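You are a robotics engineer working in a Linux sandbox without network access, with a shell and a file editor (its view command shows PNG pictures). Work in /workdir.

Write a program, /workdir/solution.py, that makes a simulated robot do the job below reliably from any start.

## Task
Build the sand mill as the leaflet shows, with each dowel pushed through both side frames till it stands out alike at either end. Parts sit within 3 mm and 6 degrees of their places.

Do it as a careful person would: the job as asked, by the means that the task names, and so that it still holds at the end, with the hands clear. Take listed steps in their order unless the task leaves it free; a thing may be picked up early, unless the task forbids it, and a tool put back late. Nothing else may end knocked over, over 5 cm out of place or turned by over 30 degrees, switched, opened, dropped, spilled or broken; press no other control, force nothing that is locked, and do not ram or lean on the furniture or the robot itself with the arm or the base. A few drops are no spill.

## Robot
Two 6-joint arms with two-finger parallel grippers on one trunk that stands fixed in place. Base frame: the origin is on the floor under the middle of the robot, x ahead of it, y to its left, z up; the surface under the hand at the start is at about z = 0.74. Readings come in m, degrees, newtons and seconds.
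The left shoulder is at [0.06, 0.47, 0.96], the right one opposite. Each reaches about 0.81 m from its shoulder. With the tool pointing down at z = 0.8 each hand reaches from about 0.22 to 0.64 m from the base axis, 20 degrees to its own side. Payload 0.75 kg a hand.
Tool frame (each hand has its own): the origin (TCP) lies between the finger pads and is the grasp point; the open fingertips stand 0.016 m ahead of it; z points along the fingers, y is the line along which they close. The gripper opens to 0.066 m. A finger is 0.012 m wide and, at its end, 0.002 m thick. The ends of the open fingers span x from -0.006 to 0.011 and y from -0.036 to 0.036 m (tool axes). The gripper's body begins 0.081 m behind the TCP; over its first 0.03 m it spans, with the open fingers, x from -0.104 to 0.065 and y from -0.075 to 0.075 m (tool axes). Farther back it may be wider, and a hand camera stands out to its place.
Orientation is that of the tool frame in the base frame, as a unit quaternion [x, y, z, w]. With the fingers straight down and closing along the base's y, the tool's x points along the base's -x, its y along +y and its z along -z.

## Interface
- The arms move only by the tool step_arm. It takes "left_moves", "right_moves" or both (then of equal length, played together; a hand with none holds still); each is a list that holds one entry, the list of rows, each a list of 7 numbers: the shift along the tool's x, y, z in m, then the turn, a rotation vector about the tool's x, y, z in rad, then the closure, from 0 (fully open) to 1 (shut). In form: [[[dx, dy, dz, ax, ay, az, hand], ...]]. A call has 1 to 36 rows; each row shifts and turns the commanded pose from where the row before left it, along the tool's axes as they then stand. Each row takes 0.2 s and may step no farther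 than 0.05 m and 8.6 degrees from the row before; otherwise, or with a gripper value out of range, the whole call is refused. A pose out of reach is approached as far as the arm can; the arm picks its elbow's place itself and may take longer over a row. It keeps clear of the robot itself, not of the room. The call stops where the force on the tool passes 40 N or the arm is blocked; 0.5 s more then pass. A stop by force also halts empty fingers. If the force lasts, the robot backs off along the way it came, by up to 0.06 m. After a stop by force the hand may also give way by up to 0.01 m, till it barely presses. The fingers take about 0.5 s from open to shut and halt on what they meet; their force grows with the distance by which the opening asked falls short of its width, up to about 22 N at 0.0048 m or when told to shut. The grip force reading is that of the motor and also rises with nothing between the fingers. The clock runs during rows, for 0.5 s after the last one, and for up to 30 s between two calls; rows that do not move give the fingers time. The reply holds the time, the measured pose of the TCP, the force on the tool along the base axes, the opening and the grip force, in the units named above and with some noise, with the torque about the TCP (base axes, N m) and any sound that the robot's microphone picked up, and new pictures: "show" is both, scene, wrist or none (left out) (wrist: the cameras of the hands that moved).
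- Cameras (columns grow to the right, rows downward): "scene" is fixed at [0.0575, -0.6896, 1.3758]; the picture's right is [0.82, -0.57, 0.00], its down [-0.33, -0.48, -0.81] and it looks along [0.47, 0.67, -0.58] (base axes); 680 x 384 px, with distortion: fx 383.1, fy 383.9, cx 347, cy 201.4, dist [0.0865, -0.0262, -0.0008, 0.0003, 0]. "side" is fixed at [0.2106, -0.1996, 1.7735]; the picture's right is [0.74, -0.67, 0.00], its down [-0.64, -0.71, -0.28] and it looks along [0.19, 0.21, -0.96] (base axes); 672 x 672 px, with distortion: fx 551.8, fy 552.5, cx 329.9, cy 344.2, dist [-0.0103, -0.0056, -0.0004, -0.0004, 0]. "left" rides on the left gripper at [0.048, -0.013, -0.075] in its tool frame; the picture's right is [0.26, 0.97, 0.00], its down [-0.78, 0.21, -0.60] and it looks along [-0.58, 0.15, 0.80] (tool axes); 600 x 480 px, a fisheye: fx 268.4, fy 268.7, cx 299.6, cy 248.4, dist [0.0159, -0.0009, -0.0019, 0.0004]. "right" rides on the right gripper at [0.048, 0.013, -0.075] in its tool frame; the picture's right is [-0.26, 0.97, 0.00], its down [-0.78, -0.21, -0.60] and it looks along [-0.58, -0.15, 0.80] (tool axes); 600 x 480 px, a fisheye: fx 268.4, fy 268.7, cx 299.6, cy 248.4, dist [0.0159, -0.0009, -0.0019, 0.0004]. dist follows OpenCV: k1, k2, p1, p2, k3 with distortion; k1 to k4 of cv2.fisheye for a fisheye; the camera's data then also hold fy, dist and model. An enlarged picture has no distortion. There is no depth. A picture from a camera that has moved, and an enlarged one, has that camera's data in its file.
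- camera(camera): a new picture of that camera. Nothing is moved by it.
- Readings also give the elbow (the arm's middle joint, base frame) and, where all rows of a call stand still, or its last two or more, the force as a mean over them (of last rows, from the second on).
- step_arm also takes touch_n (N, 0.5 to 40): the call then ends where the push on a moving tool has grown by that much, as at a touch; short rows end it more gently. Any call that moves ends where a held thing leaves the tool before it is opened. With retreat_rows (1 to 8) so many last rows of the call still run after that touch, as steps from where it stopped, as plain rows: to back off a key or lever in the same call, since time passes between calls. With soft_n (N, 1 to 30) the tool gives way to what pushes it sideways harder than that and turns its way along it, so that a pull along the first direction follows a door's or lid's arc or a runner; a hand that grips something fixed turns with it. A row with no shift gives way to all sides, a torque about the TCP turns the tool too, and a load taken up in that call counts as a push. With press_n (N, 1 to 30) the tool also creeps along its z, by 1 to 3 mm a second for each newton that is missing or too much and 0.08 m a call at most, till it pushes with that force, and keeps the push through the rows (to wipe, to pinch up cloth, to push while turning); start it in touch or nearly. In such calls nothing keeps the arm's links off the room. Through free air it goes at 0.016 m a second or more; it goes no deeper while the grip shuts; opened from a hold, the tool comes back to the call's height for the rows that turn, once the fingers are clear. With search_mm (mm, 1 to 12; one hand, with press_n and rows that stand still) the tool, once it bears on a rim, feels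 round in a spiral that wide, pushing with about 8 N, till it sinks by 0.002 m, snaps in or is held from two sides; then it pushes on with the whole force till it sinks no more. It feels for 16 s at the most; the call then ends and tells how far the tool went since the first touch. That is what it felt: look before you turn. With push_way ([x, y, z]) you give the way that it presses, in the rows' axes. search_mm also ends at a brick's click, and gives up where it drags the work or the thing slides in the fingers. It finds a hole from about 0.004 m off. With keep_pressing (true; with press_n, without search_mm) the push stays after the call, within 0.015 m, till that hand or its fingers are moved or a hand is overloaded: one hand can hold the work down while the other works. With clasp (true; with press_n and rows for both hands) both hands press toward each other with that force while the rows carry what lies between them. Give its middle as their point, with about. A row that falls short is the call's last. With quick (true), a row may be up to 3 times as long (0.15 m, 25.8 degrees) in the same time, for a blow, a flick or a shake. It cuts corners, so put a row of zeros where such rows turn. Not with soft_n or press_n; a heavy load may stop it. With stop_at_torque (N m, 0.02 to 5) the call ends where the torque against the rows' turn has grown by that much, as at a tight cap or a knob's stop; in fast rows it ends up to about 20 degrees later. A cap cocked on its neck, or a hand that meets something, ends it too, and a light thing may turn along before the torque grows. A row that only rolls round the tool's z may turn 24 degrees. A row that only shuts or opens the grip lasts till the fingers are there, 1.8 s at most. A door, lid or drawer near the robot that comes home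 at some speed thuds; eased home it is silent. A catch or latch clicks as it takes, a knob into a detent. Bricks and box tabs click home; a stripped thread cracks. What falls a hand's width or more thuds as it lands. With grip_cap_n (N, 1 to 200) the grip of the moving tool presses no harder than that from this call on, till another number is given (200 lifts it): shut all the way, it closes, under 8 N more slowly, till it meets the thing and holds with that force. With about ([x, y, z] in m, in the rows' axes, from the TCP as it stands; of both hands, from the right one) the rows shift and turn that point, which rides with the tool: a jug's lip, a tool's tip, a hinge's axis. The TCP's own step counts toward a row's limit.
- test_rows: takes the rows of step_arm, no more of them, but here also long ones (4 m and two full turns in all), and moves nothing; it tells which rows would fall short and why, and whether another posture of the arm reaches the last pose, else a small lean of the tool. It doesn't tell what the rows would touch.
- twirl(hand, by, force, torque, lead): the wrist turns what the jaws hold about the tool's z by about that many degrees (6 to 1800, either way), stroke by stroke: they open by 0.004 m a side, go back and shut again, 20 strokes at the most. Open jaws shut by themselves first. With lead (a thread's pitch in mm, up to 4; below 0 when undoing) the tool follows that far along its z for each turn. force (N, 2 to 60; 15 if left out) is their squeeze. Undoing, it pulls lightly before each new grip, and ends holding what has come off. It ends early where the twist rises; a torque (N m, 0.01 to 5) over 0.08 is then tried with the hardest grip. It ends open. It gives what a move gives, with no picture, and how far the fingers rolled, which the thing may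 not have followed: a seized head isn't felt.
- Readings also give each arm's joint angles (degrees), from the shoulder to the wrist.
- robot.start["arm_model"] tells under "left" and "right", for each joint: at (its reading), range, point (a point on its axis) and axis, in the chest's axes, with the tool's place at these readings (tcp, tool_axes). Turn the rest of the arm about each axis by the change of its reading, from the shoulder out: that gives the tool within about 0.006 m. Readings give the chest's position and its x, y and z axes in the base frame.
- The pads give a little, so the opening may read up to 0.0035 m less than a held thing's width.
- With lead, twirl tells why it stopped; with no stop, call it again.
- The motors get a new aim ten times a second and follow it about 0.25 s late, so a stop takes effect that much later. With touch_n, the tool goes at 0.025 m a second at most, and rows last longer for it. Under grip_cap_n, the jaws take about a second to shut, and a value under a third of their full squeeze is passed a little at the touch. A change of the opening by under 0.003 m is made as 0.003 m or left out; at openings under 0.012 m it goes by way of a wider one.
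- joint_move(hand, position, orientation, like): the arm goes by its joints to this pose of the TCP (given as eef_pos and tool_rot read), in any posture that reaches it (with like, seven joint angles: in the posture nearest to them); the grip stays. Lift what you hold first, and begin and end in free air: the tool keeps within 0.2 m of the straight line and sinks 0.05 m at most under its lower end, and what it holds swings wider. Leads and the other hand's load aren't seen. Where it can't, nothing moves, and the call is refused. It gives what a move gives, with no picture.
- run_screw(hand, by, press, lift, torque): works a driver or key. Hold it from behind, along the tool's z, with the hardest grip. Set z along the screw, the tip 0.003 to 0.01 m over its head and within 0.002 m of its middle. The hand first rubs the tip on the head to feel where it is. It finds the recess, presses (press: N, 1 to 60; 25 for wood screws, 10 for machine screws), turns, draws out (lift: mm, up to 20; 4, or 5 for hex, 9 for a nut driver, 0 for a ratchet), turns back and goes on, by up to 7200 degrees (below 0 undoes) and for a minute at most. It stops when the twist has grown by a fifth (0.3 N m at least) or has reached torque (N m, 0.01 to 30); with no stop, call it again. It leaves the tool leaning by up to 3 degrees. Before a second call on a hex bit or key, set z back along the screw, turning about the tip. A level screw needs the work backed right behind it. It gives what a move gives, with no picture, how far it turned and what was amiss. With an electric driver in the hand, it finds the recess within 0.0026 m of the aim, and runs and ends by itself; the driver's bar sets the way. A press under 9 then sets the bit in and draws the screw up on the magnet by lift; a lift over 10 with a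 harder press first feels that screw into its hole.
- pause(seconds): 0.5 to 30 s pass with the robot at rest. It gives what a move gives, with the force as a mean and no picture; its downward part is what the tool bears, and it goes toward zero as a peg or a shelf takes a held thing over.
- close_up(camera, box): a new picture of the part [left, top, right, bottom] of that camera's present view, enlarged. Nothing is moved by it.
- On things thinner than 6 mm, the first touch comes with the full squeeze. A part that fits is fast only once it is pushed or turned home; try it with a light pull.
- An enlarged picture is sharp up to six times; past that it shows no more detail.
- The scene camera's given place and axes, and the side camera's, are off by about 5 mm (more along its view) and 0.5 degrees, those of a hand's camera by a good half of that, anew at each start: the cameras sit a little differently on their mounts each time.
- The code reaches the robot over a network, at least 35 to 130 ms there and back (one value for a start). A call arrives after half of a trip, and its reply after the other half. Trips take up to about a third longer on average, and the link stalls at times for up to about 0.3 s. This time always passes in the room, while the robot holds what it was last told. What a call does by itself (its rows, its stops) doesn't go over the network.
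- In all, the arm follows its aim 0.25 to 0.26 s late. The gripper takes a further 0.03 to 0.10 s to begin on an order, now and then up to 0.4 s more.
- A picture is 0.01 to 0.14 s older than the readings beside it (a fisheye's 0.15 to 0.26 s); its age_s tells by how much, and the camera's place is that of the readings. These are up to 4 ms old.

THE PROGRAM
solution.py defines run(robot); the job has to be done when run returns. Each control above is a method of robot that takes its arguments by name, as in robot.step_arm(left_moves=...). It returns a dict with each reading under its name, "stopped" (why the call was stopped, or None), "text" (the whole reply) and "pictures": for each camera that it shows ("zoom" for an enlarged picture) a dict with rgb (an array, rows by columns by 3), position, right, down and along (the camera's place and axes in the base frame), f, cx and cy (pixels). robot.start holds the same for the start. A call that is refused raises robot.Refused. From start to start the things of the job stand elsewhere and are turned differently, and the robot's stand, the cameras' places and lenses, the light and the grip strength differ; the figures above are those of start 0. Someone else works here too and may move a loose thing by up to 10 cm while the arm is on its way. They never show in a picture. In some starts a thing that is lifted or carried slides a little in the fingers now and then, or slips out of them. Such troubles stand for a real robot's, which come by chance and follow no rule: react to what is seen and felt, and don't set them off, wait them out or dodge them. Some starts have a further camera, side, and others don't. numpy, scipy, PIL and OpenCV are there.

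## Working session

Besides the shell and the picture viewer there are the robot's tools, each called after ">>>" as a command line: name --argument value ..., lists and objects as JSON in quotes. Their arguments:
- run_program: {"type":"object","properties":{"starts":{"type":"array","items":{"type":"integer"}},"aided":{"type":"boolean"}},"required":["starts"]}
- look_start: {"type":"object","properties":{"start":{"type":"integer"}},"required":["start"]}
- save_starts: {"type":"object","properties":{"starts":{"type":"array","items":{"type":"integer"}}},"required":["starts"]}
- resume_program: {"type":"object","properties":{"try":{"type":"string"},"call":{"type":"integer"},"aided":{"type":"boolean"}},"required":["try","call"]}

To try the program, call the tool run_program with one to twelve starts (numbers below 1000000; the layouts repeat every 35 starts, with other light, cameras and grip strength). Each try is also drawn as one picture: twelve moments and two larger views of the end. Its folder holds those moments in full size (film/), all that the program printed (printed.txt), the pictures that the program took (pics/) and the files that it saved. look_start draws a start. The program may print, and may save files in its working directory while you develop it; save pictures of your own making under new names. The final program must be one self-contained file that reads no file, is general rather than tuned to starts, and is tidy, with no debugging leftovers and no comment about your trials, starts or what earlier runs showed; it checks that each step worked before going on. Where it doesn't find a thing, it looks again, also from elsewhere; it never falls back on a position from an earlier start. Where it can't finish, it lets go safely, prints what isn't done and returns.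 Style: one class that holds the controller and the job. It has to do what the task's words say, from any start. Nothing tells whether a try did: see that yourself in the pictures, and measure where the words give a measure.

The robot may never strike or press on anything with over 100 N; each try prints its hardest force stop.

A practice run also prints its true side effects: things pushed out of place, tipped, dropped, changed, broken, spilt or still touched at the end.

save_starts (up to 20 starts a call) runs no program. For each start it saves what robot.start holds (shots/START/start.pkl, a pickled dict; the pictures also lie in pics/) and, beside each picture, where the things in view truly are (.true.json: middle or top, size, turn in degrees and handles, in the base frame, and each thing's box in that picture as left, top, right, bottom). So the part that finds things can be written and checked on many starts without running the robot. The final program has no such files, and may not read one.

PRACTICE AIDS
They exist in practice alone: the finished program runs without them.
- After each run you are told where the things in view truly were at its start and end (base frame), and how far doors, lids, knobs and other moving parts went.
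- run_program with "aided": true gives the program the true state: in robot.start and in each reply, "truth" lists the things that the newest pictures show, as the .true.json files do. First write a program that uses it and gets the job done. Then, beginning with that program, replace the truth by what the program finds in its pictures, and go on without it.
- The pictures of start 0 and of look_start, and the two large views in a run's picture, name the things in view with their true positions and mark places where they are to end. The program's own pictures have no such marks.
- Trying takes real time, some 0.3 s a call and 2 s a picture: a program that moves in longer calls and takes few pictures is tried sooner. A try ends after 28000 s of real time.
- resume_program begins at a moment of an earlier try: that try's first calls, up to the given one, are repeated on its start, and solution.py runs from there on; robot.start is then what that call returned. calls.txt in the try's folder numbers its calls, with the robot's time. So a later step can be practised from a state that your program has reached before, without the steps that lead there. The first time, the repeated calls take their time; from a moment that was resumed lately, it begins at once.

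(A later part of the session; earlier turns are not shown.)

```bash
cd /workdir && cat src/i_job.py
```

```text
    # ------------------------------------------------------------ the job

    def across_frames(self, x, z):
        """The pose midway between the frames at a place of their outline, its y leading through both."""
        a, b = (apply(self.place(name), np.array([x, 0, z]) * MM) for name in self.frames)
        base = self.place("base")[:3, :3]
        y = unit(a - b) * np.sign((a - b) @ base[:, 1])
        ahead = unit(np.cross(y, base[:, 2]))
        return pose((a + b) / 2, np.column_stack([ahead, y, np.cross(ahead, y)]))

    def turn_costs(self, hand, goal, away):
        """The turns that leave the held part as it is, and how hard it is to set it in each."""
        name = self.held(hand)
        turns, short = symmetries(self.kind[name], 5), shift(y=-SHORT * (name in self.dowels))
        tools = self.bring(hand, goal @ turns @ short)
        cost = self.efforts(hand, tools, self.opening[hand] + 1, self.scatter(hand, tools), self.obstacles(but=[name]), away)
        if np.isinf(cost.min()):
            self.hold[hand] = None
            raise Setback(f"the {name} lies badly in the fingers")
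        order = np.argsort(cost)[:np.isfinite(cost).sum()]
        return turns[order], cost[order]

    def offset(self, name, goal, way):
        """How far the part's leading end is beside its line into the goal, and how far it has to go."""
        points = SHAPES[self.kind[name]]["points"]
        ahead = points @ goal[:3, :3].T @ way
        points = points[ahead > ahead.max() - 13 * MM]
        rest = apply(goal, points) - apply(self.place(name), points)
        return norm(rest - np.outer(rest @ way, way)).max() / MM, (rest @ way).max() / MM

    def bring(self, hand, goal):
        """The pose of the tool at which the held part is at the goal."""
        return goal @ inv(self.local[self.held(hand)])

    def jostled(self, mm=0.7, lean=0.3):
        """Allows for the mill having given way to a touch: it slides, and its frames lean in their slots."""
        self.loosen("base", spread((mm, mm, 0.05), (0.03, 0.03, 0.4 * mm)))
        together, coupled = np.zeros(len(self.cover)), self.parent["deck"] == "base"
        for name in self.kind:
            if self.parent[name] == "base" and name != "tray":
                slide = adjoint(inv(self.local[name])) @ np.r_[-Y * self.local[name][2, 3] * DEG, 0, 0, 0]
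                together[self.block[name]] = own = (LEANING if name in self.frames else slide) * lean
                self.loosen(name, spread(0.1, 0.05) * (name not in self.frames) + np.outer(own, own) * (0.02 if coupled else 0.5))
        self.cover += np.outer(together, together)

    def line_up(self, hand, goal, way, distance, mates, mouth=None):
        """Brings the held part in line with the goal, that many millimetres before it, as both cameras see it."""
        name = self.held(hand)
        for _ in range(4):
            self.line(hand, self.bring(hand, pose(-distance * MM * way) @ goal()), 0.3)
            self.loosen(name, self.slip(name, 0.5, 1))
            before = self.offset(name, goal(), way)[0]
            mate, *_, part = zip(*(self.look(eye, *mates, name, at=mouth) for eye in (OTHER[hand], hand)))
            if not any(part):
                raise Setback(f"the {name} has slipped", name)
            if False in mate and not any(mate):
                raise Setback(f"the {mates[0]} isn't where it was", mates[0])
            say('   lined up',before,self.offset(name, goal(), way))
            if self.offset(name, goal(), way)[0] < 1.5:
                return

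    def advance(self, hand, goal, depth, way=-Z):
        """Moves the held part that way to the goal; False if it is stopped. Around the mouth, which lies so many
        millimetres before the goal, it goes in small steps, and it enters only in line."""
        name, stalls, waits = self.held(hand), 0, 0
        aside, left = self.offset(name, goal(), way)
        least = left
        while left > 1.2 and stalls < 3:
            wait = depth - 1 < left < depth + 6 and aside > 1.0 and waits < 6
            step = max(0, left - 14, min(left - 3, depth + 3) if left > depth - 4 else 0)
            to_go = max(left, depth + 2) if wait else step - 2 * stalls
            self.line(hand, self.bring(hand, pose(-to_go * MM * way) @ goal()), 0.12, to_go > depth - 2 and not stalls)
            aside, left = self.offset(name, goal(), way)
            waits, stalls, least = waits + wait, 0 if wait or least - left > 1 else stalls + 1, min(least, left)
            say('   advance %.1f -> %.1f aside %.1f'%(to_go,left,aside),self.reply[hand+'_ft_force'])
        return left < 3

    def mill(self):
        """The parts that a dowel is measured against."""
        return ["base", *(name for name in (*self.frames, "deck") if name in self.fitted)]

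    def aligned(self, name, goal):
        """The goal for a round part, turned about its axis as the part is."""
        return goal @ nearest(symmetries(self.kind[name], 1), inv(goal) @ self.place(name))

    def to_go(self, dowel):
        """How many millimetres a dowel that has entered its hole is short of its place."""
        return -(inv(self.fitted[dowel]()) @ self.place(dowel))[1, 3] / MM

    def thread(self, dowel):
        """Takes in that a dowel's axis leads through the holes that it has passed."""
        for y in (-25, 25):
            hole = (inv(self.place(dowel)) @ self.fitted[dowel]() @ shift(y=y))[:3, 3]
            if abs(hole[1]) < 45 * MM:
                self.assume((adjoint(pose(-hole)) @ self.rates(dowel, "base"))[[0, 2]], hole[::2], 0.3 * MM)

    def track(self, hand):
        """Measures the held dowel and the mill, either of which may have given way."""
        name = self.held(hand)
        self.jostled(0.7, 1.2)
        self.loosen(name, self.slip(name, 0.5, 2))
        for eye in (OTHER[hand], hand):
            self.look(eye, *self.mill(), name)
        if name in self.fitted:
            self.thread(name)

    def leading(self, hand, goal):
        """The tool's pose in the goal's axes at which the held dowel lies there."""
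        return inv(goal) @ self.bring(hand, self.aligned(self.held(hand), goal))

    def twist(self, hand, goal, lead, step):
        """Turns the held dowel to and fro about its axis while the hand goes on by so many millimetres.
        Pushed without turning, a dowel wedges itself in its hole."""
        share, boxes = np.linspace(0, 1, 13)[1:], self.obstacles(hand, [*self.frames, *WHEELS])
        along = (inv(goal) @ self.place(hand) @ inv(lead))[1, 3] / MM + step * (0.3 + 0.7 * share)
        for swing in SWINGS:
            tools = goal @ shift(y=along) @ about(1, swing * np.sin(2 * np.pi * share)) @ lead
            q = self.joints(hand, tools)
            if np.isfinite(strain(q)).all() and np.abs(np.diff(q, axis=0)).max() < 10 * DEG:
                gaps = self.gaps(hand, q, boxes, self.opening[hand])
                if gaps.min() > min(4 * MM, gaps[-1] - 2 * MM):
                    break
        say('   twist',swing,'%.1f'%step)
        self.play(hand, tools, np.sign(step) * goal[:3, 1])

    def course(self, goal, slope):
        """The line along which a dowel is led to its goal: a little high, since the frames lift easily, and downhill
        by so many degrees, since a frame that leans with the push then clamps it less."""
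        hole, turn = apply(goal, -25 * MM * Y), exp(np.r_[0, 0, 0, slope * DEG * np.cross(Z, goal[:3, 1])])
        return pose(hole + (0.3 + 0.35 * abs(slope)) * MM * Z) @ turn @ pose(-hole) @ goal

    def enter(self, hand, goal, slope=0):
        """Brings the held dowel's tip into the hole of the nearer frame."""
        name, way = self.held(hand), goal()[:3, 1]

        def course():
            return self.course(goal(), slope)

        for _ in range(5):
            self.adrift.add(hand)
            self.surplus.clear()
            self.line_up(hand, course, way, 81, self.mill(), apply(goal(), -0.028 * Y))
            self.advance(hand, lambda: course() @ shift(y=-75.5), 0.5, way)
            self.twist(hand, course(), self.leading(hand, course()), self.offset(name, course(), way)[1] - 71)
            self.track(hand)
            aside, left = self.offset(name, goal(), way)
            say('   ENTERED',aside,left,np.round([self.lean(f) for f in self.frames],1),mmdeg(self.place('base'))[[0,1,5]])
            if aside < 2.5 and left < 73.5:
                self.fitted[name] = goal
                return
        raise Setback(f"the {name} doesn't find its hole")

    def centre(self, hand, goal, slope):
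        """Holds a wheel on its dowel's course, its hub close behind the nearer frame: leaning with the push, that
        frame would clamp the dowel."""
        wheel, way = self.held(hand), goal()[:3, 1]
        self.loosen(wheel, self.slip(wheel, 0.2, 1))
        self.look(hand, *self.mill(), wheel)
        along = (self.place("base") - goal())[:3, 3] @ way - HUB_REACH * MM
        place = pose(along * way + 0.2 * MM * Z) @ self.aligned(wheel, self.course(goal(), slope))
        for tolerance in np.arange(0.6, 1.2, 0.05):
            off = np.abs((place - self.place(wheel))[:3, 3] @ self.place("base")[:3, :3] * [1, 0.7, 1]).max()
            if off < tolerance * MM and self.resting[hand] is not None:
                break
            self.line(hand, self.bring(hand, place), 0.12, wheel not in self.fitted, True)
        post = inv(self.place("base")) @ pose((place - self.place(wheel))[:3, 3]) @ self.place(hand)
        say('   centred',round(tolerance,2),mmdeg(inv(self.place("base"))@self.place(wheel)@inv(place)@pose(place[:3,3],self.place("base")[:3,:3]))[3:],(self.place(wheel)-place)[:3,3]@self.place("base")[:3,:3]/MM)
        return post

    def depth(self, dowel, frame):
        """How many millimetres a dowel's tip has come into the nearer (0) or the farther (1) frame."""
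        goal = self.fitted[dowel]()
        middles = sorted((inv(goal) @ self.place(name) @ shift(z=(inv(self.place(name)) @ goal)[2, 3] / MM))[1, 3] for name in self.frames)
        return 51 - self.to_go(dowel) - middles[frame] / MM

    def feed(self, hand, left, enough, slope=0):
        """Twists the held dowel on, or back, for as many millimetres as are left; False if it doesn't get there.
        Where it lags, it backs off before it can drag the mill along, and the hands aim anew."""
        name, other, origin = self.held(hand), OTHER[hand], self.place("base")
        goal, wheel = self.fitted[name], self.held(other)
        lead, least, stalls, lags = self.leading(hand, goal()), abs(left()), 0, 0
        while stalls < 12 and norm((self.place("base") - origin)[:3, 3]) < 25 * MM:
            if lags == 3:
                self.surplus.clear()
                self.twist(hand, self.course(goal(), slope), lead, -3 * np.sign(left()))
                self.surplus.clear()
                if wheel:
                    del self.firm[other]
                self.adrift.update({*HANDS} - {*self.firm})
                self.track(hand)
                lead, lags = self.leading(hand, goal()), 0
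            if wheel and other not in self.firm:
                self.stand_firm(other, self.centre(other, goal, slope))
            before, step = left(), np.clip(1.15 * left(), -5, 5)
            self.twist(hand, self.course(goal(), slope), lead, step)
            self.track(hand)
            fed(self,hand,stalls,lags,left())
            if wheel and (inv(self.place(name)) @ self.place(wheel))[1, 3] < 63 * MM:
                self.fitted[wheel] = goal
            if abs(left()) < enough + 0.3 * min(stalls, 3):
                return True
            lags = lags + 1 if (before - left()) * step < 0.45 * step ** 2 else 0
            stalls, least = (0, abs(left())) if abs(left()) < least - 1.5 else (stalls + 1, least)
        return False

    def pull_out(self, hand):
        """Twists the held dowel back out of the nearer frame."""
        name = self.held(hand)
        self.surplus.clear()
        self.feed(hand, lambda: -6 - self.depth(name, 0), 2.5, SLOPE_OUT)
        if self.depth(name, 0) < 0:
            del self.fitted[name]
            self.fitted.pop(self.held(OTHER[hand]), None)

    def seat(self, name, target, depth, mates, parent, force=4):
        """Sets a part straight down into its place, which it enters by that many millimetres."""
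        away = (depth + 20) * MM * Z
        self.empty_hands(but=name)
        hand = self.fetch(name, self.worth(name, target()[None], away))
        turn = self.turn_costs(hand, target(), away)[0][0]
        tools = self.bring(hand, shift(z=[0, depth + 20]) @ target() @ turn)
        self.clear_for(hand, tools, None)
        self.go(hand, self.joints(hand, tools[1]))
        self.check_hold(hand)
        self.watch(OTHER[hand], apply(target(), SHAPES[self.kind[name]]["points"].mean(0) / 2), [name, *mates],
                   hand_shapes(hand, tools[0], self.opening[hand] + SLACK))
        if self.look(OTHER[hand], *mates, name, close=True)[0] is False:
            raise Setback(f"the {mates[0]} isn't where it was", mates[0])
        for _ in range(3):
            self.line_up(hand, lambda: target() @ turn, -Z, depth + 6, mates)
            if self.advance(hand, lambda: target() @ turn, depth):
                self.press(hand, -force * Z)
            self.jostled()
            self.loosen(name, self.slip(name, 2, 1.5))
            for eye in (hand, OTHER[hand]):
                self.look(eye, *mates, name)
            if self.offset(name, target() @ turn, -Z)[1] < 3:
                break
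            self.line(hand, shift(z=8) @ self.place(hand), 0.15, False)
        else:
            self.hold[hand] = None
            raise Setback(f"the {name} didn't go in")
        self.let_go(hand, parent, steady=target() @ turn if name in self.frames else None)
        self.fitted[name] = target
        self.jostled(0.7, 1.5)
        self.look(OTHER[hand], *mates, name, close=True)
        self.check_seat(name)
        if name in self.frames:
            lean = exp(-self.lean(name) * LEANING)
            self.add(name, "base", inv(self.place("base")) @ target() @ lean, spread(0.15, 0.08) + np.outer(LEANING, LEANING))
        self.settle()

    def check_seat(self, *names):
        self.examine(*names)
        for name in names:
            off = inv(self.fitted[name]()) @ self.place(name)
            if norm(off[:3, 3]) > 2.8 * MM or off[2, 2] < np.cos(5 * DEG):
                del self.fitted[name]
                raise Setback(f"the {name} doesn't sit in its place")

    def first_hold(self, name, target, away, hands):
        value = self.worth(name, target @ shift(y=[-SHORT, SHORT] if name in self.dowels else [0]), away, hands)
        return {hand: np.where(np.arange(len(value[hand])) == 0, value[hand], np.inf) for hand in HANDS}

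    def take_up(self, dowel, wheel, target):
        """Gets a dowel ready beside the mill, and then a wheel into the other hand."""
        holder, pusher, along = self.holder, OTHER[self.holder], 0.1 * target()[:3, 1]
< truncated lines 269-309 >
... return target() @ roll

        def waiting():
            return pose(-MM * way) @ target() @ turn

        self.go(pusher, self.joints(pusher, self.bring(pusher, goal() @ shift(y=-110))))
        self.check_hold(pusher)
        self.go(holder, self.joints(holder, self.bring(holder, self.across_frames(0, 165) @ turn)))
        self.check_hold(holder)
        self.go(pusher, self.joints(pusher, self.bring(pusher, goal() @ shift(y=-110))), False)
        self.look(holder, *self.mill())
        if abs(self.worst_lean()) > 2:
            raise Setback("the frames lean")
        self.line_up(holder, waiting, -Z, 62, self.mill())
        self.advance(holder, lambda: shift(z=26) @ waiting(), 14)
        self.line(pusher, self.bring(pusher, goal() @ shift(y=-88)), 0.3)
        self.loosen(wheel, self.slip(wheel, 1, 2))
        for eye in (pusher, holder):
            self.look(eye, *self.mill(), wheel, at=self.place(wheel)[:3, 3])
        if not self.advance(holder, waiting, 40):
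            raise Setback(f"the {wheel} wheel didn't go in")
        self.centre(holder, goal, SLOPE_IN)
        self.enter(pusher, goal, SLOPE_IN)
        self.push_home(pusher)
        self.settle()

    def sweep(self, hand, way, length):
        """The room that a hand needs to go on that way for so many millimetres, twisting what it holds."""
        axes = self.place(self.held(hand) or hand)
        swings = axes @ about(1, [-SWINGS[0], SWINGS[0]] if self.held(hand) else [0]) @ inv(axes)
        return [shape for share, swing in product((0.5, 1), swings)
                for shape in hand_shapes(hand, pose(share * length * MM * way) @ swing @ self.place(hand), 24)]

    def push_home(self, hand):
        """Twists the held dowel through both frames; above the deck, the fingertips push it the last bit.
        A wheel is held till the dowel lies in both frames: let go sooner, it would cock and clamp the dowel."""
        name, other = self.held(hand), OTHER[hand]
        way, short = self.fitted[name]()[:3, 1], SHORT * ("deck" in self.fitted)
        if self.held(other):
            if not self.feed(hand, lambda: 6.5 - self.depth(name, 1), 2, SLOPE_IN):
                raise Setback(f"the {name} doesn't go through")
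            self.let_go(other, "base", 110)
            self.brace(other, way, name, self.sweep(hand, way, self.to_go(name)))
            self.track(hand)
        if not self.feed(hand, lambda: self.to_go(name) - short, 0.7):
            raise Setback(f"the {name} doesn't go home")
        status(self)
        self.let_go(hand, "base", 25)
        self.jostled(0.7, 1)
        self.loosen(name, spread((0.3, 1.5, 0.3), 0.5))
        if short:
            self.nudge(name, [hand], braced=True)
        else:
            self.unbrace(other, way)

    def resume(self, dowel):
        """Takes hold again of a dowel that is only part of the way in, and pushes it home."""
        target, left = self.fitted[dowel], abs(self.to_go(dowel))
        turns = symmetries("dowel", 5)
        turns = turns[turns[:, 1, 1] * self.to_go(dowel) > 0]
        way, tools = (target() @ turns[0])[:3, 1], target() @ turns @ PUSHING
        costs = {hand: self.efforts(hand, tools, 10, 0, self.obstacles(but=[dowel]), left * MM * way) for hand in HANDS}
        hand = min(HANDS, key=lambda h: costs[h].min())
        if np.isinf(costs[hand].min()):
            raise Setback(f"the end of the {dowel} is out of reach")
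        roll = turns[costs[hand].argmin()]
        turn = nearest(symmetries("dowel", 5), inv(self.place(dowel)) @ target() @ roll)
        self.grip(hand, dowel, 0, turn @ HOLDS["dowel"]["tool"][0])
        self.fitted[dowel] = lambda: target() @ roll
        self.line(hand, self.bring(hand, self.aligned(dowel, target() @ roll @ shift(y=-left))), 0.12, False)
        wheel = dict(zip(self.dowels, WHEELS)).get(dowel)
        if wheel is None or self.depth(dowel, 1) > 3 and wheel in self.fitted:
            self.brace(OTHER[hand], way, dowel, self.sweep(hand, way, left))
        elif wheel in self.fitted:
            self.catch(OTHER[hand], wheel, target(), self.sweep(hand, way, left - 18))
        else:
            self.pull_out(hand)
            raise Setback(f"the {dowel} has missed its wheel")
        self.track(hand)
        self.push_home(hand)

    def catch(self, hand, wheel, target, keep_clear):
        """Takes hold again of a wheel that hangs on its dowel."""
        self.add(wheel, "base", inv(self.place("base")) @ self.aligned(wheel, target), spread((1, 2, 1), (2, 15, 2)))
        grasps = symmetries(wheel, 5) @ HOLDS[wheel]["tool"][0]
        tools, boxes = self.place(wheel) @ grasps, self.obstacles(but=[wheel], more=keep_clear)
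        costs = self.efforts(hand, tools, 38, self.scatter(hand, tools), boxes, 0.06 * Z)
        if np.isinf(costs.min()):
            raise Setback(f"the {wheel} wheel is hard to get at")
        tool = tools[costs.argmin()]
        above = self.joints(hand, tool @ shift(z=-np.arange(110, 59, -10)))
        self.set_opening(hand, FULL_OPENING)
        self.go(hand, above[np.isfinite(strain(above)).argmax()], False)
        self.look(hand, *self.mill(), wheel, at=target[:3, 3])
        self.grip(hand, wheel, 0, nearest(grasps, inv(self.place(wheel)) @ tool))

    def lean(self, frame):
        return (inv(self.place("base")) @ self.place(frame))[1, 2] / DEG

    def worst_lean(self):
        return max(map(self.lean, self.frames), key=abs) if {*NAMES["frame"]} <= {*self.fitted} else 0

    def worst_dowel(self):
        """How many millimetres the dowel is off its place that is the farthest off, and its name."""
        return max(((abs(self.to_go(name)), name) for name in self.dowels if name in self.fitted), default=(0, None))

    def vagueness(self, name):
        """How far, in millimetres, a fitted part's ends may be from where they are thought to be in the mill."""
        kind = self.kind[name]
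        scale = np.repeat([1, norm(SHAPES[kind]["points"]).max()], 3)
        if HOLDS[kind]["axis"] is not None:
            scale[3 + HOLDS[kind]["axis"]] = 0
        return np.sqrt((np.diag(self.doubt(name, "base")) * scale ** 2).max()) / MM

    def examine(self, *names):
        """Measures fitted parts against the base, from new places as long as one of them is in doubt."""
        for hand in HANDS:
            self.look(hand, "base", *names)
        for hand in HANDS * 2 + (None,):
            for name in {*names} & {*self.dowels}:
                self.thread(name)
            vague = [name for name in names if self.vagueness(name) > 0.8]
            say('   vague',[(n,round(self.vagueness(n),2)) for n in names])
            if not vague:
                return
            if hand is None:
                raise Setback(f"the {vague[0]} isn't where it was put", vague[0])
            self.watch(hand, apply(self.place(vague[0]), SHAPES[self.kind[vague[0]]]["points"]).mean(0), ["base", *vague])
            self.look(hand, "base", *names, close=True)

    def brace_plan(self, hand, way, watched=None, keep_clear=()):
        """The cost, the tool's pose on the base, and the opening with which a hand would brace the mill."""
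        base = self.place("base")
        tools, openings, cost = BRACES["deck" in self.fitted]
        tools = about(2, 180 * (way @ base[:3, 1] < 0)) @ tools
        beside = self.beside(way) @ base @ tools
        cost = self.efforts(hand, beside, openings - SLACK, cost, self.obstacles(more=keep_clear), 0 * Z)
        cost += 0.3 * np.nan_to_num(np.abs(self.joints(hand, beside) - self.q[hand]).max(1))
        for k in np.flatnonzero(np.isfinite(cost)) if watched else ():
            gap = self.gaps(hand, self.joints(hand, beside[k]), boxes_of(keep_clear), openings[k])
            cost[k] += 4 * max(1 - gap / 0.04, 0) ** 2 - 0.4 * self.insight(hand, beside[k], watched)
        return cost.min(), tools[cost.argmin()], openings[cost.argmin()]

    def beside(self, way):
        """The shift that takes bracing fingers clear of frames which lean that way."""
        lean = max(self.lean(name) * np.sign(way @ self.place("base")[:3, 1]) for name in self.frames)
        return pose((5 * MM + 0.16 * DEG * (lean if "deck" in self.fitted else max(lean, 0))) * way)

    def brace(self, hand, way, watched=None, keep_clear=(), beyond=0):
        """Stands the frames upright and holds them against a push that way: leaning, they would clamp a dowel.
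        Frames that a dowel keeps splayed come parallel if they are pushed some millimetres beyond, to their stops."""
        cost, tool, opening = self.brace_plan(hand, way, watched, keep_clear)
        if np.isinf(cost):
            raise Setback(f"the {hand} hand can't steady the frames")
        if not watched:
            self.clear_for(hand, self.place("base") @ tool @ shift(z=[0, -45]), opening)
        self.set_opening(hand, opening)
        self.go(hand, self.joints(hand, self.beside(way) @ self.place("base") @ tool @ shift(z=-45)), not watched)
        self.look(hand, *self.mill())
        for back in (18, 0):
            self.line(hand, self.beside(way) @ self.place("base") @ tool @ shift(z=-back), 0.3)
        if beyond:
            self.line(hand, pose(-beyond * MM * way) @ self.place("base") @ tool, 0.1, False)
        self.line(hand, self.place("base") @ tool, 0.1, False)
        self.stand_firm(hand, tool)
        self.surplus.pop(hand, None)
        self.jostled(0.4, 2.5)
        for name in self.frames:
            change = self.lean(name) + beyond / 2.6 * np.sign(way @ self.place("base")[:3, 1])
            if change * way @ self.place("base")[:3, 1] > 0:
                self.assume(self.rates(name, "base")[3:4], [change * DEG], DEG)
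        self.look(hand, *self.mill())
        say('   braced',mmdeg(inv(self.place("base") @ tool)@self.place(hand)),'lean',[round(self.lean(f),1) for f in self.frames])

    def unbrace(self, hand, way):
        self.line(hand, pose(4 * MM * way) @ self.place(hand) @ shift(z=-3), 0.15)
        self.draw_back(hand, 45)
        self.jostled(0.3, 1.5)

    def nudge(self, dowel, hands=HANDS, braced=False):
        """Pushes a dowel by its end, with shut fingertips, till it stands out alike. Gripped, it would bind."""
        target, sign = self.fitted[dowel], np.sign(self.to_go(dowel))
        way, turns = sign * target()[:3, 1], symmetries("dowel", 5)
        tips = (turns[turns[:, 1, 1] * sign > 0, None] @ FINGERTIPS).reshape(-1, 4, 4)

        def tool(to_go, tip):
            return pose(-to_go * MM * way) @ target() @ tip

        def left():
            return sign * self.to_go(dowel)

        costs = {hand: self.efforts(hand, tool(0, tips), -SLACK, 0, self.obstacles(but=[dowel]), (left() + 15) * MM * way)
                 + np.nan_to_num(np.abs(self.joints(hand, tool(0, tips)) - self.q[hand]).max(1)) * (4 if braced else 0.3)
                 for hand in hands}
        hand = min(hands, key=lambda h: costs[h].min())
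        if np.isinf(costs[hand].min()):
            raise Setback(f"the end of the {dowel} is out of reach")
        tip, mates = tips[costs[hand].argmin()], ["base", *self.frames, dowel]
        self.set_opening(hand, 0)
        self.go(hand, self.joints(hand, tool(left() + 15, tip)), not braced)
        if not braced:
            self.brace(OTHER[hand], way, dowel, self.sweep(hand, way, left() + 15))
        for eye in (OTHER[hand], hand):
            self.look(eye, *mates, at=apply(self.place(dowel), np.zeros(3)) if eye != hand else None)
        self.trim(hand, tool(left() + 4, tip), 1.0)
        for _ in range(10):
            say('   nudge left',left(),mmdeg(inv(tool(left(),tip))@self.place(hand)),'lean',[round(self.lean(f),1) for f in self.frames],self.reply[hand+'_ft_force'])
            if left() < 0.7:
                break
            self.line(hand, tool(max(left() - 8, 0.25 * left() - 0.5), tip), 0.1, False)
            pushed = max((self.place(hand) - tool(left(), tip))[:3, 3] @ way, 0)
            self.local[dowel] = inv(self.place("base")) @ pose(pushed * way) @ self.place(dowel)
            self.jostled(0.4, 0.7)
            self.loosen(dowel, spread((0.2, 1, 0.2), 0.2))
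            for eye in (OTHER[hand], hand):
                self.look(eye, *mates)
        self.line(hand, tool(20, tip), 0.3)
        self.unbrace(OTHER[hand], way)

    def gauge(self, dowel):
        """Measures from close by how many millimetres a dowel is off its place."""
        self.loosen(dowel, spread((0.2, 2, 0.2), 0.2))
        for hand in HANDS:
            self.watch(hand, self.place(dowel)[:3, 3], ["base", dowel])
            self.look(hand, *self.mill(), dowel, close=True)
            self.thread(dowel)
        return abs(self.to_go(dowel))

    def settle(self):
        """Sees to it that the frames stand upright and the dowels stand out alike."""
        for attempt in range(10):
            self.examine(*(name for name in self.fitted if name in (*self.frames, *self.dowels, "deck")))
            status(self)
            off, dowel = self.worst_dowel()
            allowed = 2.0 if "hopper" in self.fitted or attempt > 4 else 1.4
            if off > 23 or off > 4 and attempt % 4 == 3:
                self.resume(dowel)
            elif abs(self.worst_lean()) > (0.9 if "deck" in self.fitted and attempt < 3 else 1.3):
                way = np.sign(self.worst_lean()) * self.place("base")[:3, 1]
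                hand = min(HANDS, key=lambda h: self.brace_plan(h, way)[0])
                splayed = dowel and np.ptp([self.lean(name) for name in self.frames]) > 1.5 and attempt % 3 == 1
                self.brace(hand, way, beyond=8 if splayed and "deck" not in self.fitted else 0)
                self.unbrace(hand, way)
            elif off < allowed:
                return
            elif self.gauge(dowel) > allowed:
                self.nudge(dowel)
        raise Setback("the mill doesn't come straight")

    def pin(self, dowel, hole):
        """Pushes a dowel through the tabs above the deck."""
        def target():
            return self.across_frames(*HOLES[hole])

        self.empty_hands(but=dowel)
        self.clear_site()
        _, hand, way, _ = self.push_plan(self.place("base"), hole, HANDS, self.obstacles(but=[dowel]))
        if hand is None:
            raise Setback(f"there is no room to push the {dowel} in")
        self.fetch(dowel, self.first_hold(dowel, target(), 0.1 * way, [hand]))
        rolls, costs = self.turn_costs(hand, target(), 0.1 * way)
        roll = rolls[np.argmin(costs + 10 * ((target() @ rolls)[:, :3, 1] @ way < 0))]
        tools = self.bring(hand, target() @ roll @ shift(y=[0, -50, -100]))
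        self.clear_for(hand, tools, None)
        self.go(hand, self.joints(hand, tools[2]))
        self.check_hold(hand)
        way = (target() @ roll)[:3, 1]
        self.brace(OTHER[hand], way, "deck", self.sweep(hand, way, 100))
        self.enter(hand, lambda: target() @ roll)
        self.push_home(hand)
        self.settle()
```

```bash
cd /workdir && sed -n 262,312p src/i_job.py; cat src/e_core.py
```

```text
    def first_hold(self, name, target, away, hands):
        value = self.worth(name, target @ shift(y=[-SHORT, SHORT] if name in self.dowels else [0]), away, hands)
        return {hand: np.where(np.arange(len(value[hand])) == 0, value[hand], np.inf) for hand in HANDS}

    def take_up(self, dowel, wheel, target):
        """Gets a dowel ready beside the mill, and then a wheel into the other hand."""
        holder, pusher, along = self.holder, OTHER[self.holder], 0.1 * target()[:3, 1]
        self.empty_hands(but=dowel)
        if self.parent[dowel] not in HANDS:
            self.review()
        self.clear_site()
        if not self.at_hand(wheel, holder):
            self.put_aside(wheel, holder)
        self.fetch(dowel, self.first_hold(dowel, target(), along, [pusher]))
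        roll = self.turn_costs(pusher, target(), along)[0][0]
        self.go(pusher, self.joints(pusher, self.bring(pusher, target() @ roll @ shift(y=-110))))
        self.check_hold(pusher)
        self.fetch(wheel, self.first_hold(wheel, target(), 0.06 * Z, [holder]))
        if not self.held(pusher):
            raise Setback(f"the {wheel} wheel is hard to get at")

    def pair(self, target):
        """The turns for the held wheel and the held dowel at which the two hands have the most room."""
        holder, pusher = self.holder, OTHER[self.holder]
        rolls, roll_costs = self.turn_costs(pusher, target, 0.1 * target[:3, 1])
        pushing = self.joints(pusher, self.bring(pusher, target @ rolls @ shift(y=-20)))
        roll_costs = roll_costs + 0.3 * np.abs(pushing - self.q[pusher]).max(1)
        best = (np.inf,)
        for turn, cost in zip(*self.turn_costs(holder, target, 0.06 * Z)):
            shapes = [s for tool in self.bring(holder, shift(z=[0, 40]) @ target @ turn) for s in hand_shapes(holder, tool, 52)]
            total = cost + roll_costs + 3 * np.maximum(1 - self.gaps(pusher, pushing, boxes_of(shapes), 11) / 0.04, 0) ** 2
            if total.min() < best[0]:
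                best = (total.min(), turn, rolls[total.argmin()])
        return best[1:]

    def axle(self, dowel, hole, wheel):
        """Holds a wheel between the frames and pushes a dowel through all three."""
        def target():
            return self.across_frames(*HOLES[hole])

        holder, pusher = self.holder, OTHER[self.holder]
        if (self.held(holder), self.hold.get(holder), self.held(pusher), self.hold.get(pusher)) != (wheel, 0, dowel, 0):
            self.take_up(dowel, wheel, target)
        turn, roll = self.pair(target())
        way = (target() @ roll)[:3, 1]

        def goal():
            return target() @ roll

        def waiting():
            return pose(-MM * way) @ target() @ turn


# ---------------------------------------------------------------- the controller and the job

MODEL_ERROR = spread(0.15, 0.12)
CLEARANCE, LIFT = 22 * MM, 30 * MM
# Ever bolder searches for a route: waypoints, loss of room at an end, its gain with distance, clearance, risk to a load.
ROUTE_ROUNDS = ((70, 2 * MM, 0.15, CLEARANCE, 4), (140, 2 * MM, 0.08, 18 * MM, 5), (220, 3 * MM, 0.03, 14 * MM, 30))
EVIDENCE = 0.6


class Setback(Exception):
    """A step didn't go as planned. The message may be followed by the name of a part that has to be looked for."""


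class Failure(Exception):
    """The job can't be finished."""


class SandMill:
    def __init__(self, robot):
        self.robot = robot
        self.dice = np.random.default_rng(0)
        self.parent, self.local, self.block, self.kind = {}, {}, {}, {}
        self.cover = np.zeros((0, 0))
        self.q, self.opening, self.offsets = {}, {}, {}
        self.aim, self.closure, self.resting = {}, {}, {}
        self.adrift, self.firm, self.surplus = {*HANDS}, {}, {}
        self.shoulder, self.table_tone, self.lens = {}, {}, {}
        self.hold, self.gripped, self.lost = {}, {}, set()
        self.frames, self.dowels, self.fitted = [], [], {}
        self.site, self.holder, self.first_side, self.reserved = None, None, 1, []
        self.table, self.surveyed = ConvexHull(GROUND.reshape(-1, 3)[:, :2]).equations, False
        start = robot.start
        for hand in HANDS:
            picture = start["pictures"][hand]
            axes = Rotation.from_matrix(np.array([picture[k] for k in ("right", "down", "along")]).T).as_matrix()
            shoulder = np.add(start["chest position"], start["arm_model"][hand]["point"][1])
            self.shoulder[hand], self.offsets[hand], self.lens[hand] = shoulder, np.zeros(6), picture
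            self.add(hand + " stand", None, pose(shoulder), spread(4, 0.4))
            self.add(hand + " arm", hand + " stand", np.eye(4), np.diag(([0.5, 0.5, 0.5, 2, 1.5, 2] * np.array(DEG)) ** 2))
            self.add(hand, hand + " arm", np.eye(4), spread(0.35, 0.1))
            self.q[hand] = self.posture(start, hand)
            mount = inv(pose(shoulder) @ forward(self.q[hand])) @ pose(picture["position"], axes)
            self.add(hand + " camera", hand, mount, spread((2.5, 2.5, 3.5), 0.35))
            self.aim[hand], self.closure[hand], self.resting[hand] = aims_for(self.q[hand], 0), 0.0, self.q[hand]
        self.take(start)

    # ------------------------------------------------------------ what is known
    # Stands, arms, hands, cameras and parts form a tree of poses. Each has six numbers in the filter:
    # a small motion in its own axes or, for an arm, the errors of its six joints.

    def add(self, name, parent, T, doubt, kind=None):
        if name not in self.block:
            self.block[name] = slice(len(self.cover), len(self.cover) + 6)
            self.cover = np.pad(self.cover, (0, 6))
        block = self.block[name]
        self.cover[block], self.cover[:, block] = 0, 0
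        self.cover[block, block] = doubt
        self.parent[name], self.local[name] = parent, T
        if kind:
            self.kind[name] = kind

    def place(self, name):
        return np.eye(4) if name is None else self.place(self.parent[name]) @ self.local[name]

    def rates(self, name, seen_from=None):
        """How the pose of one thing, seen from another, changes with the numbers in the filter."""
        if name is None:
            return np.zeros((6, len(self.cover)))
        rates = adjoint(inv(self.local[name])) @ self.rates(self.parent[name])
        rates[:, self.block[name]] = jacobian(self.q[name[:-4]]) if name.endswith(" arm") else np.eye(6)
        if seen_from:
            rates -= adjoint(inv(self.place(name)) @ self.place(seen_from)) @ self.rates(seen_from)
        return rates

    def doubt(self, name, seen_from=None):
        rates = self.rates(name, seen_from)
        return rates @ self.cover @ rates.T

    def loosen(self, name, doubt):
        self.cover[self.block[name], self.block[name]] += doubt

    def learn(self, rates, matrix, vector):
        """Takes in a measurement, given as an information matrix and vector."""
        across = self.cover @ rates.T
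        gain = across @ np.linalg.inv(np.eye(len(rates)) + matrix @ rates @ across)
        self.cover = self.cover - gain @ matrix @ across.T
        self.cover = (self.cover + self.cover.T) / 2
        change = gain @ vector
        for name, block in self.block.items():
            if name.endswith(" arm"):
                self.offsets[name[:-4]] += change[block]
                self.local[name] = forward(self.q[name[:-4]] + self.offsets[name[:-4]])
            else:
                self.local[name] = self.local[name] @ exp(change[block])

    def assume(self, rates, changes, deviation):
        """Takes in something that has to be so: numbers that have these rates are to change by that much."""
        self.learn(rates, np.eye(len(rates)) / deviation ** 2, np.asarray(changes) / deviation ** 2)

    def attach(self, name, parent):
        """From now on the part moves with that parent."""
        change = np.eye(len(self.cover))
        change[self.block[name]] = self.rates(name, parent)
        self.local[name], self.parent[name] = inv(self.place(parent)) @ self.place(name), parent
        self.cover = change @ self.cover @ change.T

    def turn_round(self, name):
        """Names the axes of a part that is the same both ways round the other way."""
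        change = np.eye(len(self.cover))
        change[self.block[name], self.block[name]] = adjoint(about(2, 180))
        self.local[name], self.cover = self.local[name] @ about(2, 180), change @ self.cover @ change.T

    def held(self, hand):
        return next((name for name in self.kind if self.parent[name] == hand), None)

    def carried_by(self, name, carrier):
        return name is not None and (name == carrier or self.carried_by(self.parent[name], carrier))

    def posture(self, reply, hand):
        """The joint angles, made finer with the reading of the tool's pose."""
        q = np.delete(reply[hand + "_joint angles"], 2) * JOINT_SIGNS[hand] * DEG
        read = pose(reply[hand + "_eef_pos"] - self.shoulder[hand],
                    Rotation.from_quat(reply[hand + "_tool_rot"]).as_matrix())
        rates = jacobian(q)
        weighted = rates.T @ np.linalg.inv(spread(0.1, 0.04))
        return q + np.linalg.solve(weighted @ rates + np.eye(6) / (0.035 * DEG) ** 2,
                                   weighted @ log(inv(forward(q)) @ read))

    def take(self, reply):
        """Takes in the readings. What is left of an arm's error fades as the arm moves on."""
        self.reply = reply
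        for hand in HANDS:
            q, block = self.posture(reply, hand), self.block[hand]
            keep = np.exp(-np.abs(q - self.q[hand]).sum() / 0.8)
            self.cover[block] *= keep
            self.cover[:, block] *= keep
            self.loosen(hand, (1 - keep ** 2) * spread(0.35, 0.1) + spread(0.05, 0.015))
            self.local[hand] = exp(keep * log(self.local[hand]))
            self.local[hand + " arm"] = forward(q + self.offsets[hand])
            self.q[hand], self.opening[hand] = q, reply[hand + "_opening"] / MM

    def joints(self, hand, T):
        """The joint readings at which the tool truly has that pose."""
        return backward(inv(self.place(hand + " stand")) @ T @ inv(self.local[hand])) - self.offsets[hand]

    def tool(self, hand, q):
        return self.place(hand + " stand") @ forward(q + self.offsets[hand]) @ self.local[hand]

    # ------------------------------------------------------------ moving the arms

    def anchor(self, hand):
        """Sets the commanded pose anew where it isn't known well, at the place where the arm is.
        The robot refuses that while its arms are close together; then it has to wait."""
        aim = aims_for(self.q[hand], 0)
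        with suppress(self.robot.Refused):
            self.take(self.robot.joint_move(hand=hand, position=(aim[:3, 3] + self.shoulder[hand]).tolist(),
                                            orientation=Rotation.from_matrix(aim[:3, :3]).as_quat().tolist()))
            self.aim[hand], self.resting[hand] = aim, self.q[hand]
            self.adrift.discard(hand)

    def send(self, aims):
        """Plays poses for one or both hands. An arm that has none is asked to stay where it is;
        if it creeps away from there, its commanded pose must lie farther that way."""
        count = max(len(poses) for poses in aims.values())
        moves, ends, self.firm = {}, {}, {hand: T for hand, T in self.firm.items() if hand not in aims}
        for hand in (hand for hand in HANDS if hand not in self.firm):
            if hand not in aims and self.resting[hand] is not None:
                creep = log(inv(forward(self.resting[hand])) @ forward(self.q[hand]))
                if hand in self.adrift or norm(creep[:3]) < 0.7 * MM:
                    continue
                self.aim[hand] = self.aim[hand] @ exp(creep * 1.5 * MM / norm(creep[:3]))
                say('   creep',hand,creep[:3]/MM)
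            if hand in self.adrift:
                self.anchor(hand)
            poses = aims[hand] if hand in aims else aims_for(self.q[hand][None], 0)
            poses = np.concatenate([self.aim[hand][None], poses, np.repeat(poses[-1:], count - len(poses), 0)])
            moves[hand + "_moves"] = [np.c_[log(inv(poses[:-1]) @ poses[1:]), [self.closure[hand]] * count].tolist()]
            ends[hand], self.resting[hand] = poses[-1], None if hand in aims else self.q[hand]
        self.take(self.robot.step_arm(**moves))
        self.aim.update(ends)
        if self.reply["stopped"]:
            self.aim.update({hand: aims_for(self.q[hand], 0) for hand in ends})
            self.adrift, self.resting, self.firm = {*HANDS}, dict(self.q), {}
            raise Setback(f"the arm {self.reply['stopped']}")

    def follow(self, hand, path, speed=1.0, free=True, stay=False, retry=True):
        """Runs from the present posture along a path of postures, starting and ending softly, if need be ready to stay there.
        Where the tool comes to rest in free air tells how far off the commanded pose is."""
        path = np.vstack([self.q[hand], path])
        lengths = pace(path, speed)
        if lengths[-1] > 30:
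            path = resample(path, lengths, np.linspace(0, lengths[-1], 81))
            self.follow(hand, path[1:41], speed, free)
            return self.follow(hand, path[41:], speed, free)
        ramp = 1 + int(np.ceil(min(2.5, np.sqrt(lengths[-1]))))
        rate = np.convolve(np.ones(int(np.ceil(lengths[-1] + 1e-6))), np.ones(ramp))
        rows = resample(path, lengths, np.r_[0, np.cumsum(rate)] / rate.sum() * lengths[-1])
        way = np.clip(np.diff(rows, axis=0) * (rate.sum() / rate)[:, None] / (0.08 * DEG), -1, 1)
        aims = aims_for(rows[1:], way)[[*range(len(way)), *[-1] * (3 if stay else 1)]]
        self.send({hand: np.concatenate([aims, aims_for(rows[-1:], 0)]) if stay else aims})
        self.resting[hand] = self.q[hand] if stay else None
        miss = log(inv(forward(path[-1])) @ forward(self.q[hand]))
        if free and (norm(miss[:3]) > 8 * MM or norm(miss[3:]) > 3 * DEG):
            self.adrift.add(hand)
            say('   short',hand,miss[:3]/MM,self.q[hand]/DEG)
            if not retry or norm(miss[:3]) > 25 * MM:
                raise Setback(f"the {hand} arm fell short")
            return self.follow(hand, path[-1:], 0.3, free, stay, False)
        if free:
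            limit = np.repeat([2 * MM, 0.4 * DEG], 3)
            self.aim[hand] = self.aim[hand] @ exp((0.3 if lengths[-1] > 3 else 0.12) * np.clip(miss, -limit, limit))

    def line(self, hand, T, speed=1.0, free=True, stay=False):
        path = self.joints(hand, straight(self.place(hand), T, 12))
        if not np.isfinite(path).all() or np.abs(np.diff(path, axis=0)).max() > 25 * DEG:
            raise Setback("a straight move leads out of reach")
        self.follow(hand, path[1:], speed, free, stay)

    def trim(self, hand, T, mm=1.2, speed=0.3):
        """A short move through free air, repeated while the tool comes to rest farther off than that."""
        for _ in range(4):
            if norm((self.place(hand) - T)[:3, 3]) > mm * MM or norm(log(inv(T) @ self.place(hand))[3:]) > mm * DEG:
                self.line(hand, T, speed)

    def set_opening(self, hand, opening, rows=2):
        """Stands still with the fingers that many millimetres apart (None: as they are)."""
        if opening is not None:
            self.closure[hand] = float(np.clip(1 - opening / FULL_OPENING, 0, 1))
        self.send({hand: np.repeat(aims_for(self.q[hand][None], 0), rows, 0)})
        self.resting[hand] = self.q[hand]

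    def stand_firm(self, hand, T):
        """Leaves a hand commanded to that pose on the base, so that it resists a push instead of settling where it is pushed to."""
        self.send({hand: aims_for(self.joints(hand, self.place("base") @ T)[None], 0)})
        self.firm[hand] = T

    def play(self, hand, tools, way):
        """Runs a hand through a few poses that lie close together, one a row, pushing that way against a hand that
        stands firm. An arm gives way most at its waist, so that its push turns sideways and jams the work. Each
        is therefore commanded beyond its poses, round the waist, outward and upward, by what it has fallen short of."""
        wanted, firm = {other: self.place("base") @ T[None] for other, T in self.firm.items()} | {hand: tools}, self.firm
        aims, axes = {}, {}
        for name, poses in wanted.items():
            out = unit((poses[-1, :3, 3] - self.shoulder[name]) * [1, 1, 0])
            axes[name] = np.array([np.cross(Z, out) * np.sign(np.cross(Z, out) @ way) * (1 if name == hand else -1), out, Z])
            beyond = self.surplus.setdefault(name, np.array([1.5, 0, 0.7]) * (name == hand))
            q = np.vstack([self.q[name], self.joints(name, pose(beyond * MM @ axes[name]) @ poses)])
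            if not np.abs(np.diff(q, axis=0)).max() < 15 * DEG:
                raise Setback("a small move leads out of reach")
            aims[name] = aims_for(q[1:], np.clip(np.diff(q, axis=0) / (0.05 * DEG), -1, 1) * (name == hand))[[*range(len(poses)), -1]]
        self.send(aims)
        self.firm = firm
        for name, poses in wanted.items():
            miss = axes[name] @ (poses[-1] - self.place(name))[:3, 3] / MM
            gain = np.array([1, 0.7 * (name != hand), 0.7])
            self.surplus[name] = np.clip(self.surplus[name] * [0.8, 1, 1] + gain * (miss - miss.clip(-0.5, [0, 0.5, 0])), -3, [8, 3, 4])
            say('   surplus',name,miss,self.surplus[name])

    def press(self, hand, force):
        """Leans on what the tool touches with that force (base axes), and eases off again."""
        q = self.q[hand]
        lean = COMPLIANCE * (jacobian(q)[:3].T @ (force @ self.place(hand)[:3, :3]))
        share = np.array([0.2, 0.4, 0.6, 0.8, 1, 1, 1])[:, None]
        self.send({hand: aims_for(q + share * lean, np.clip(lean / (0.3 * DEG), -1, 1))})
        self.set_opening(hand, None)
```

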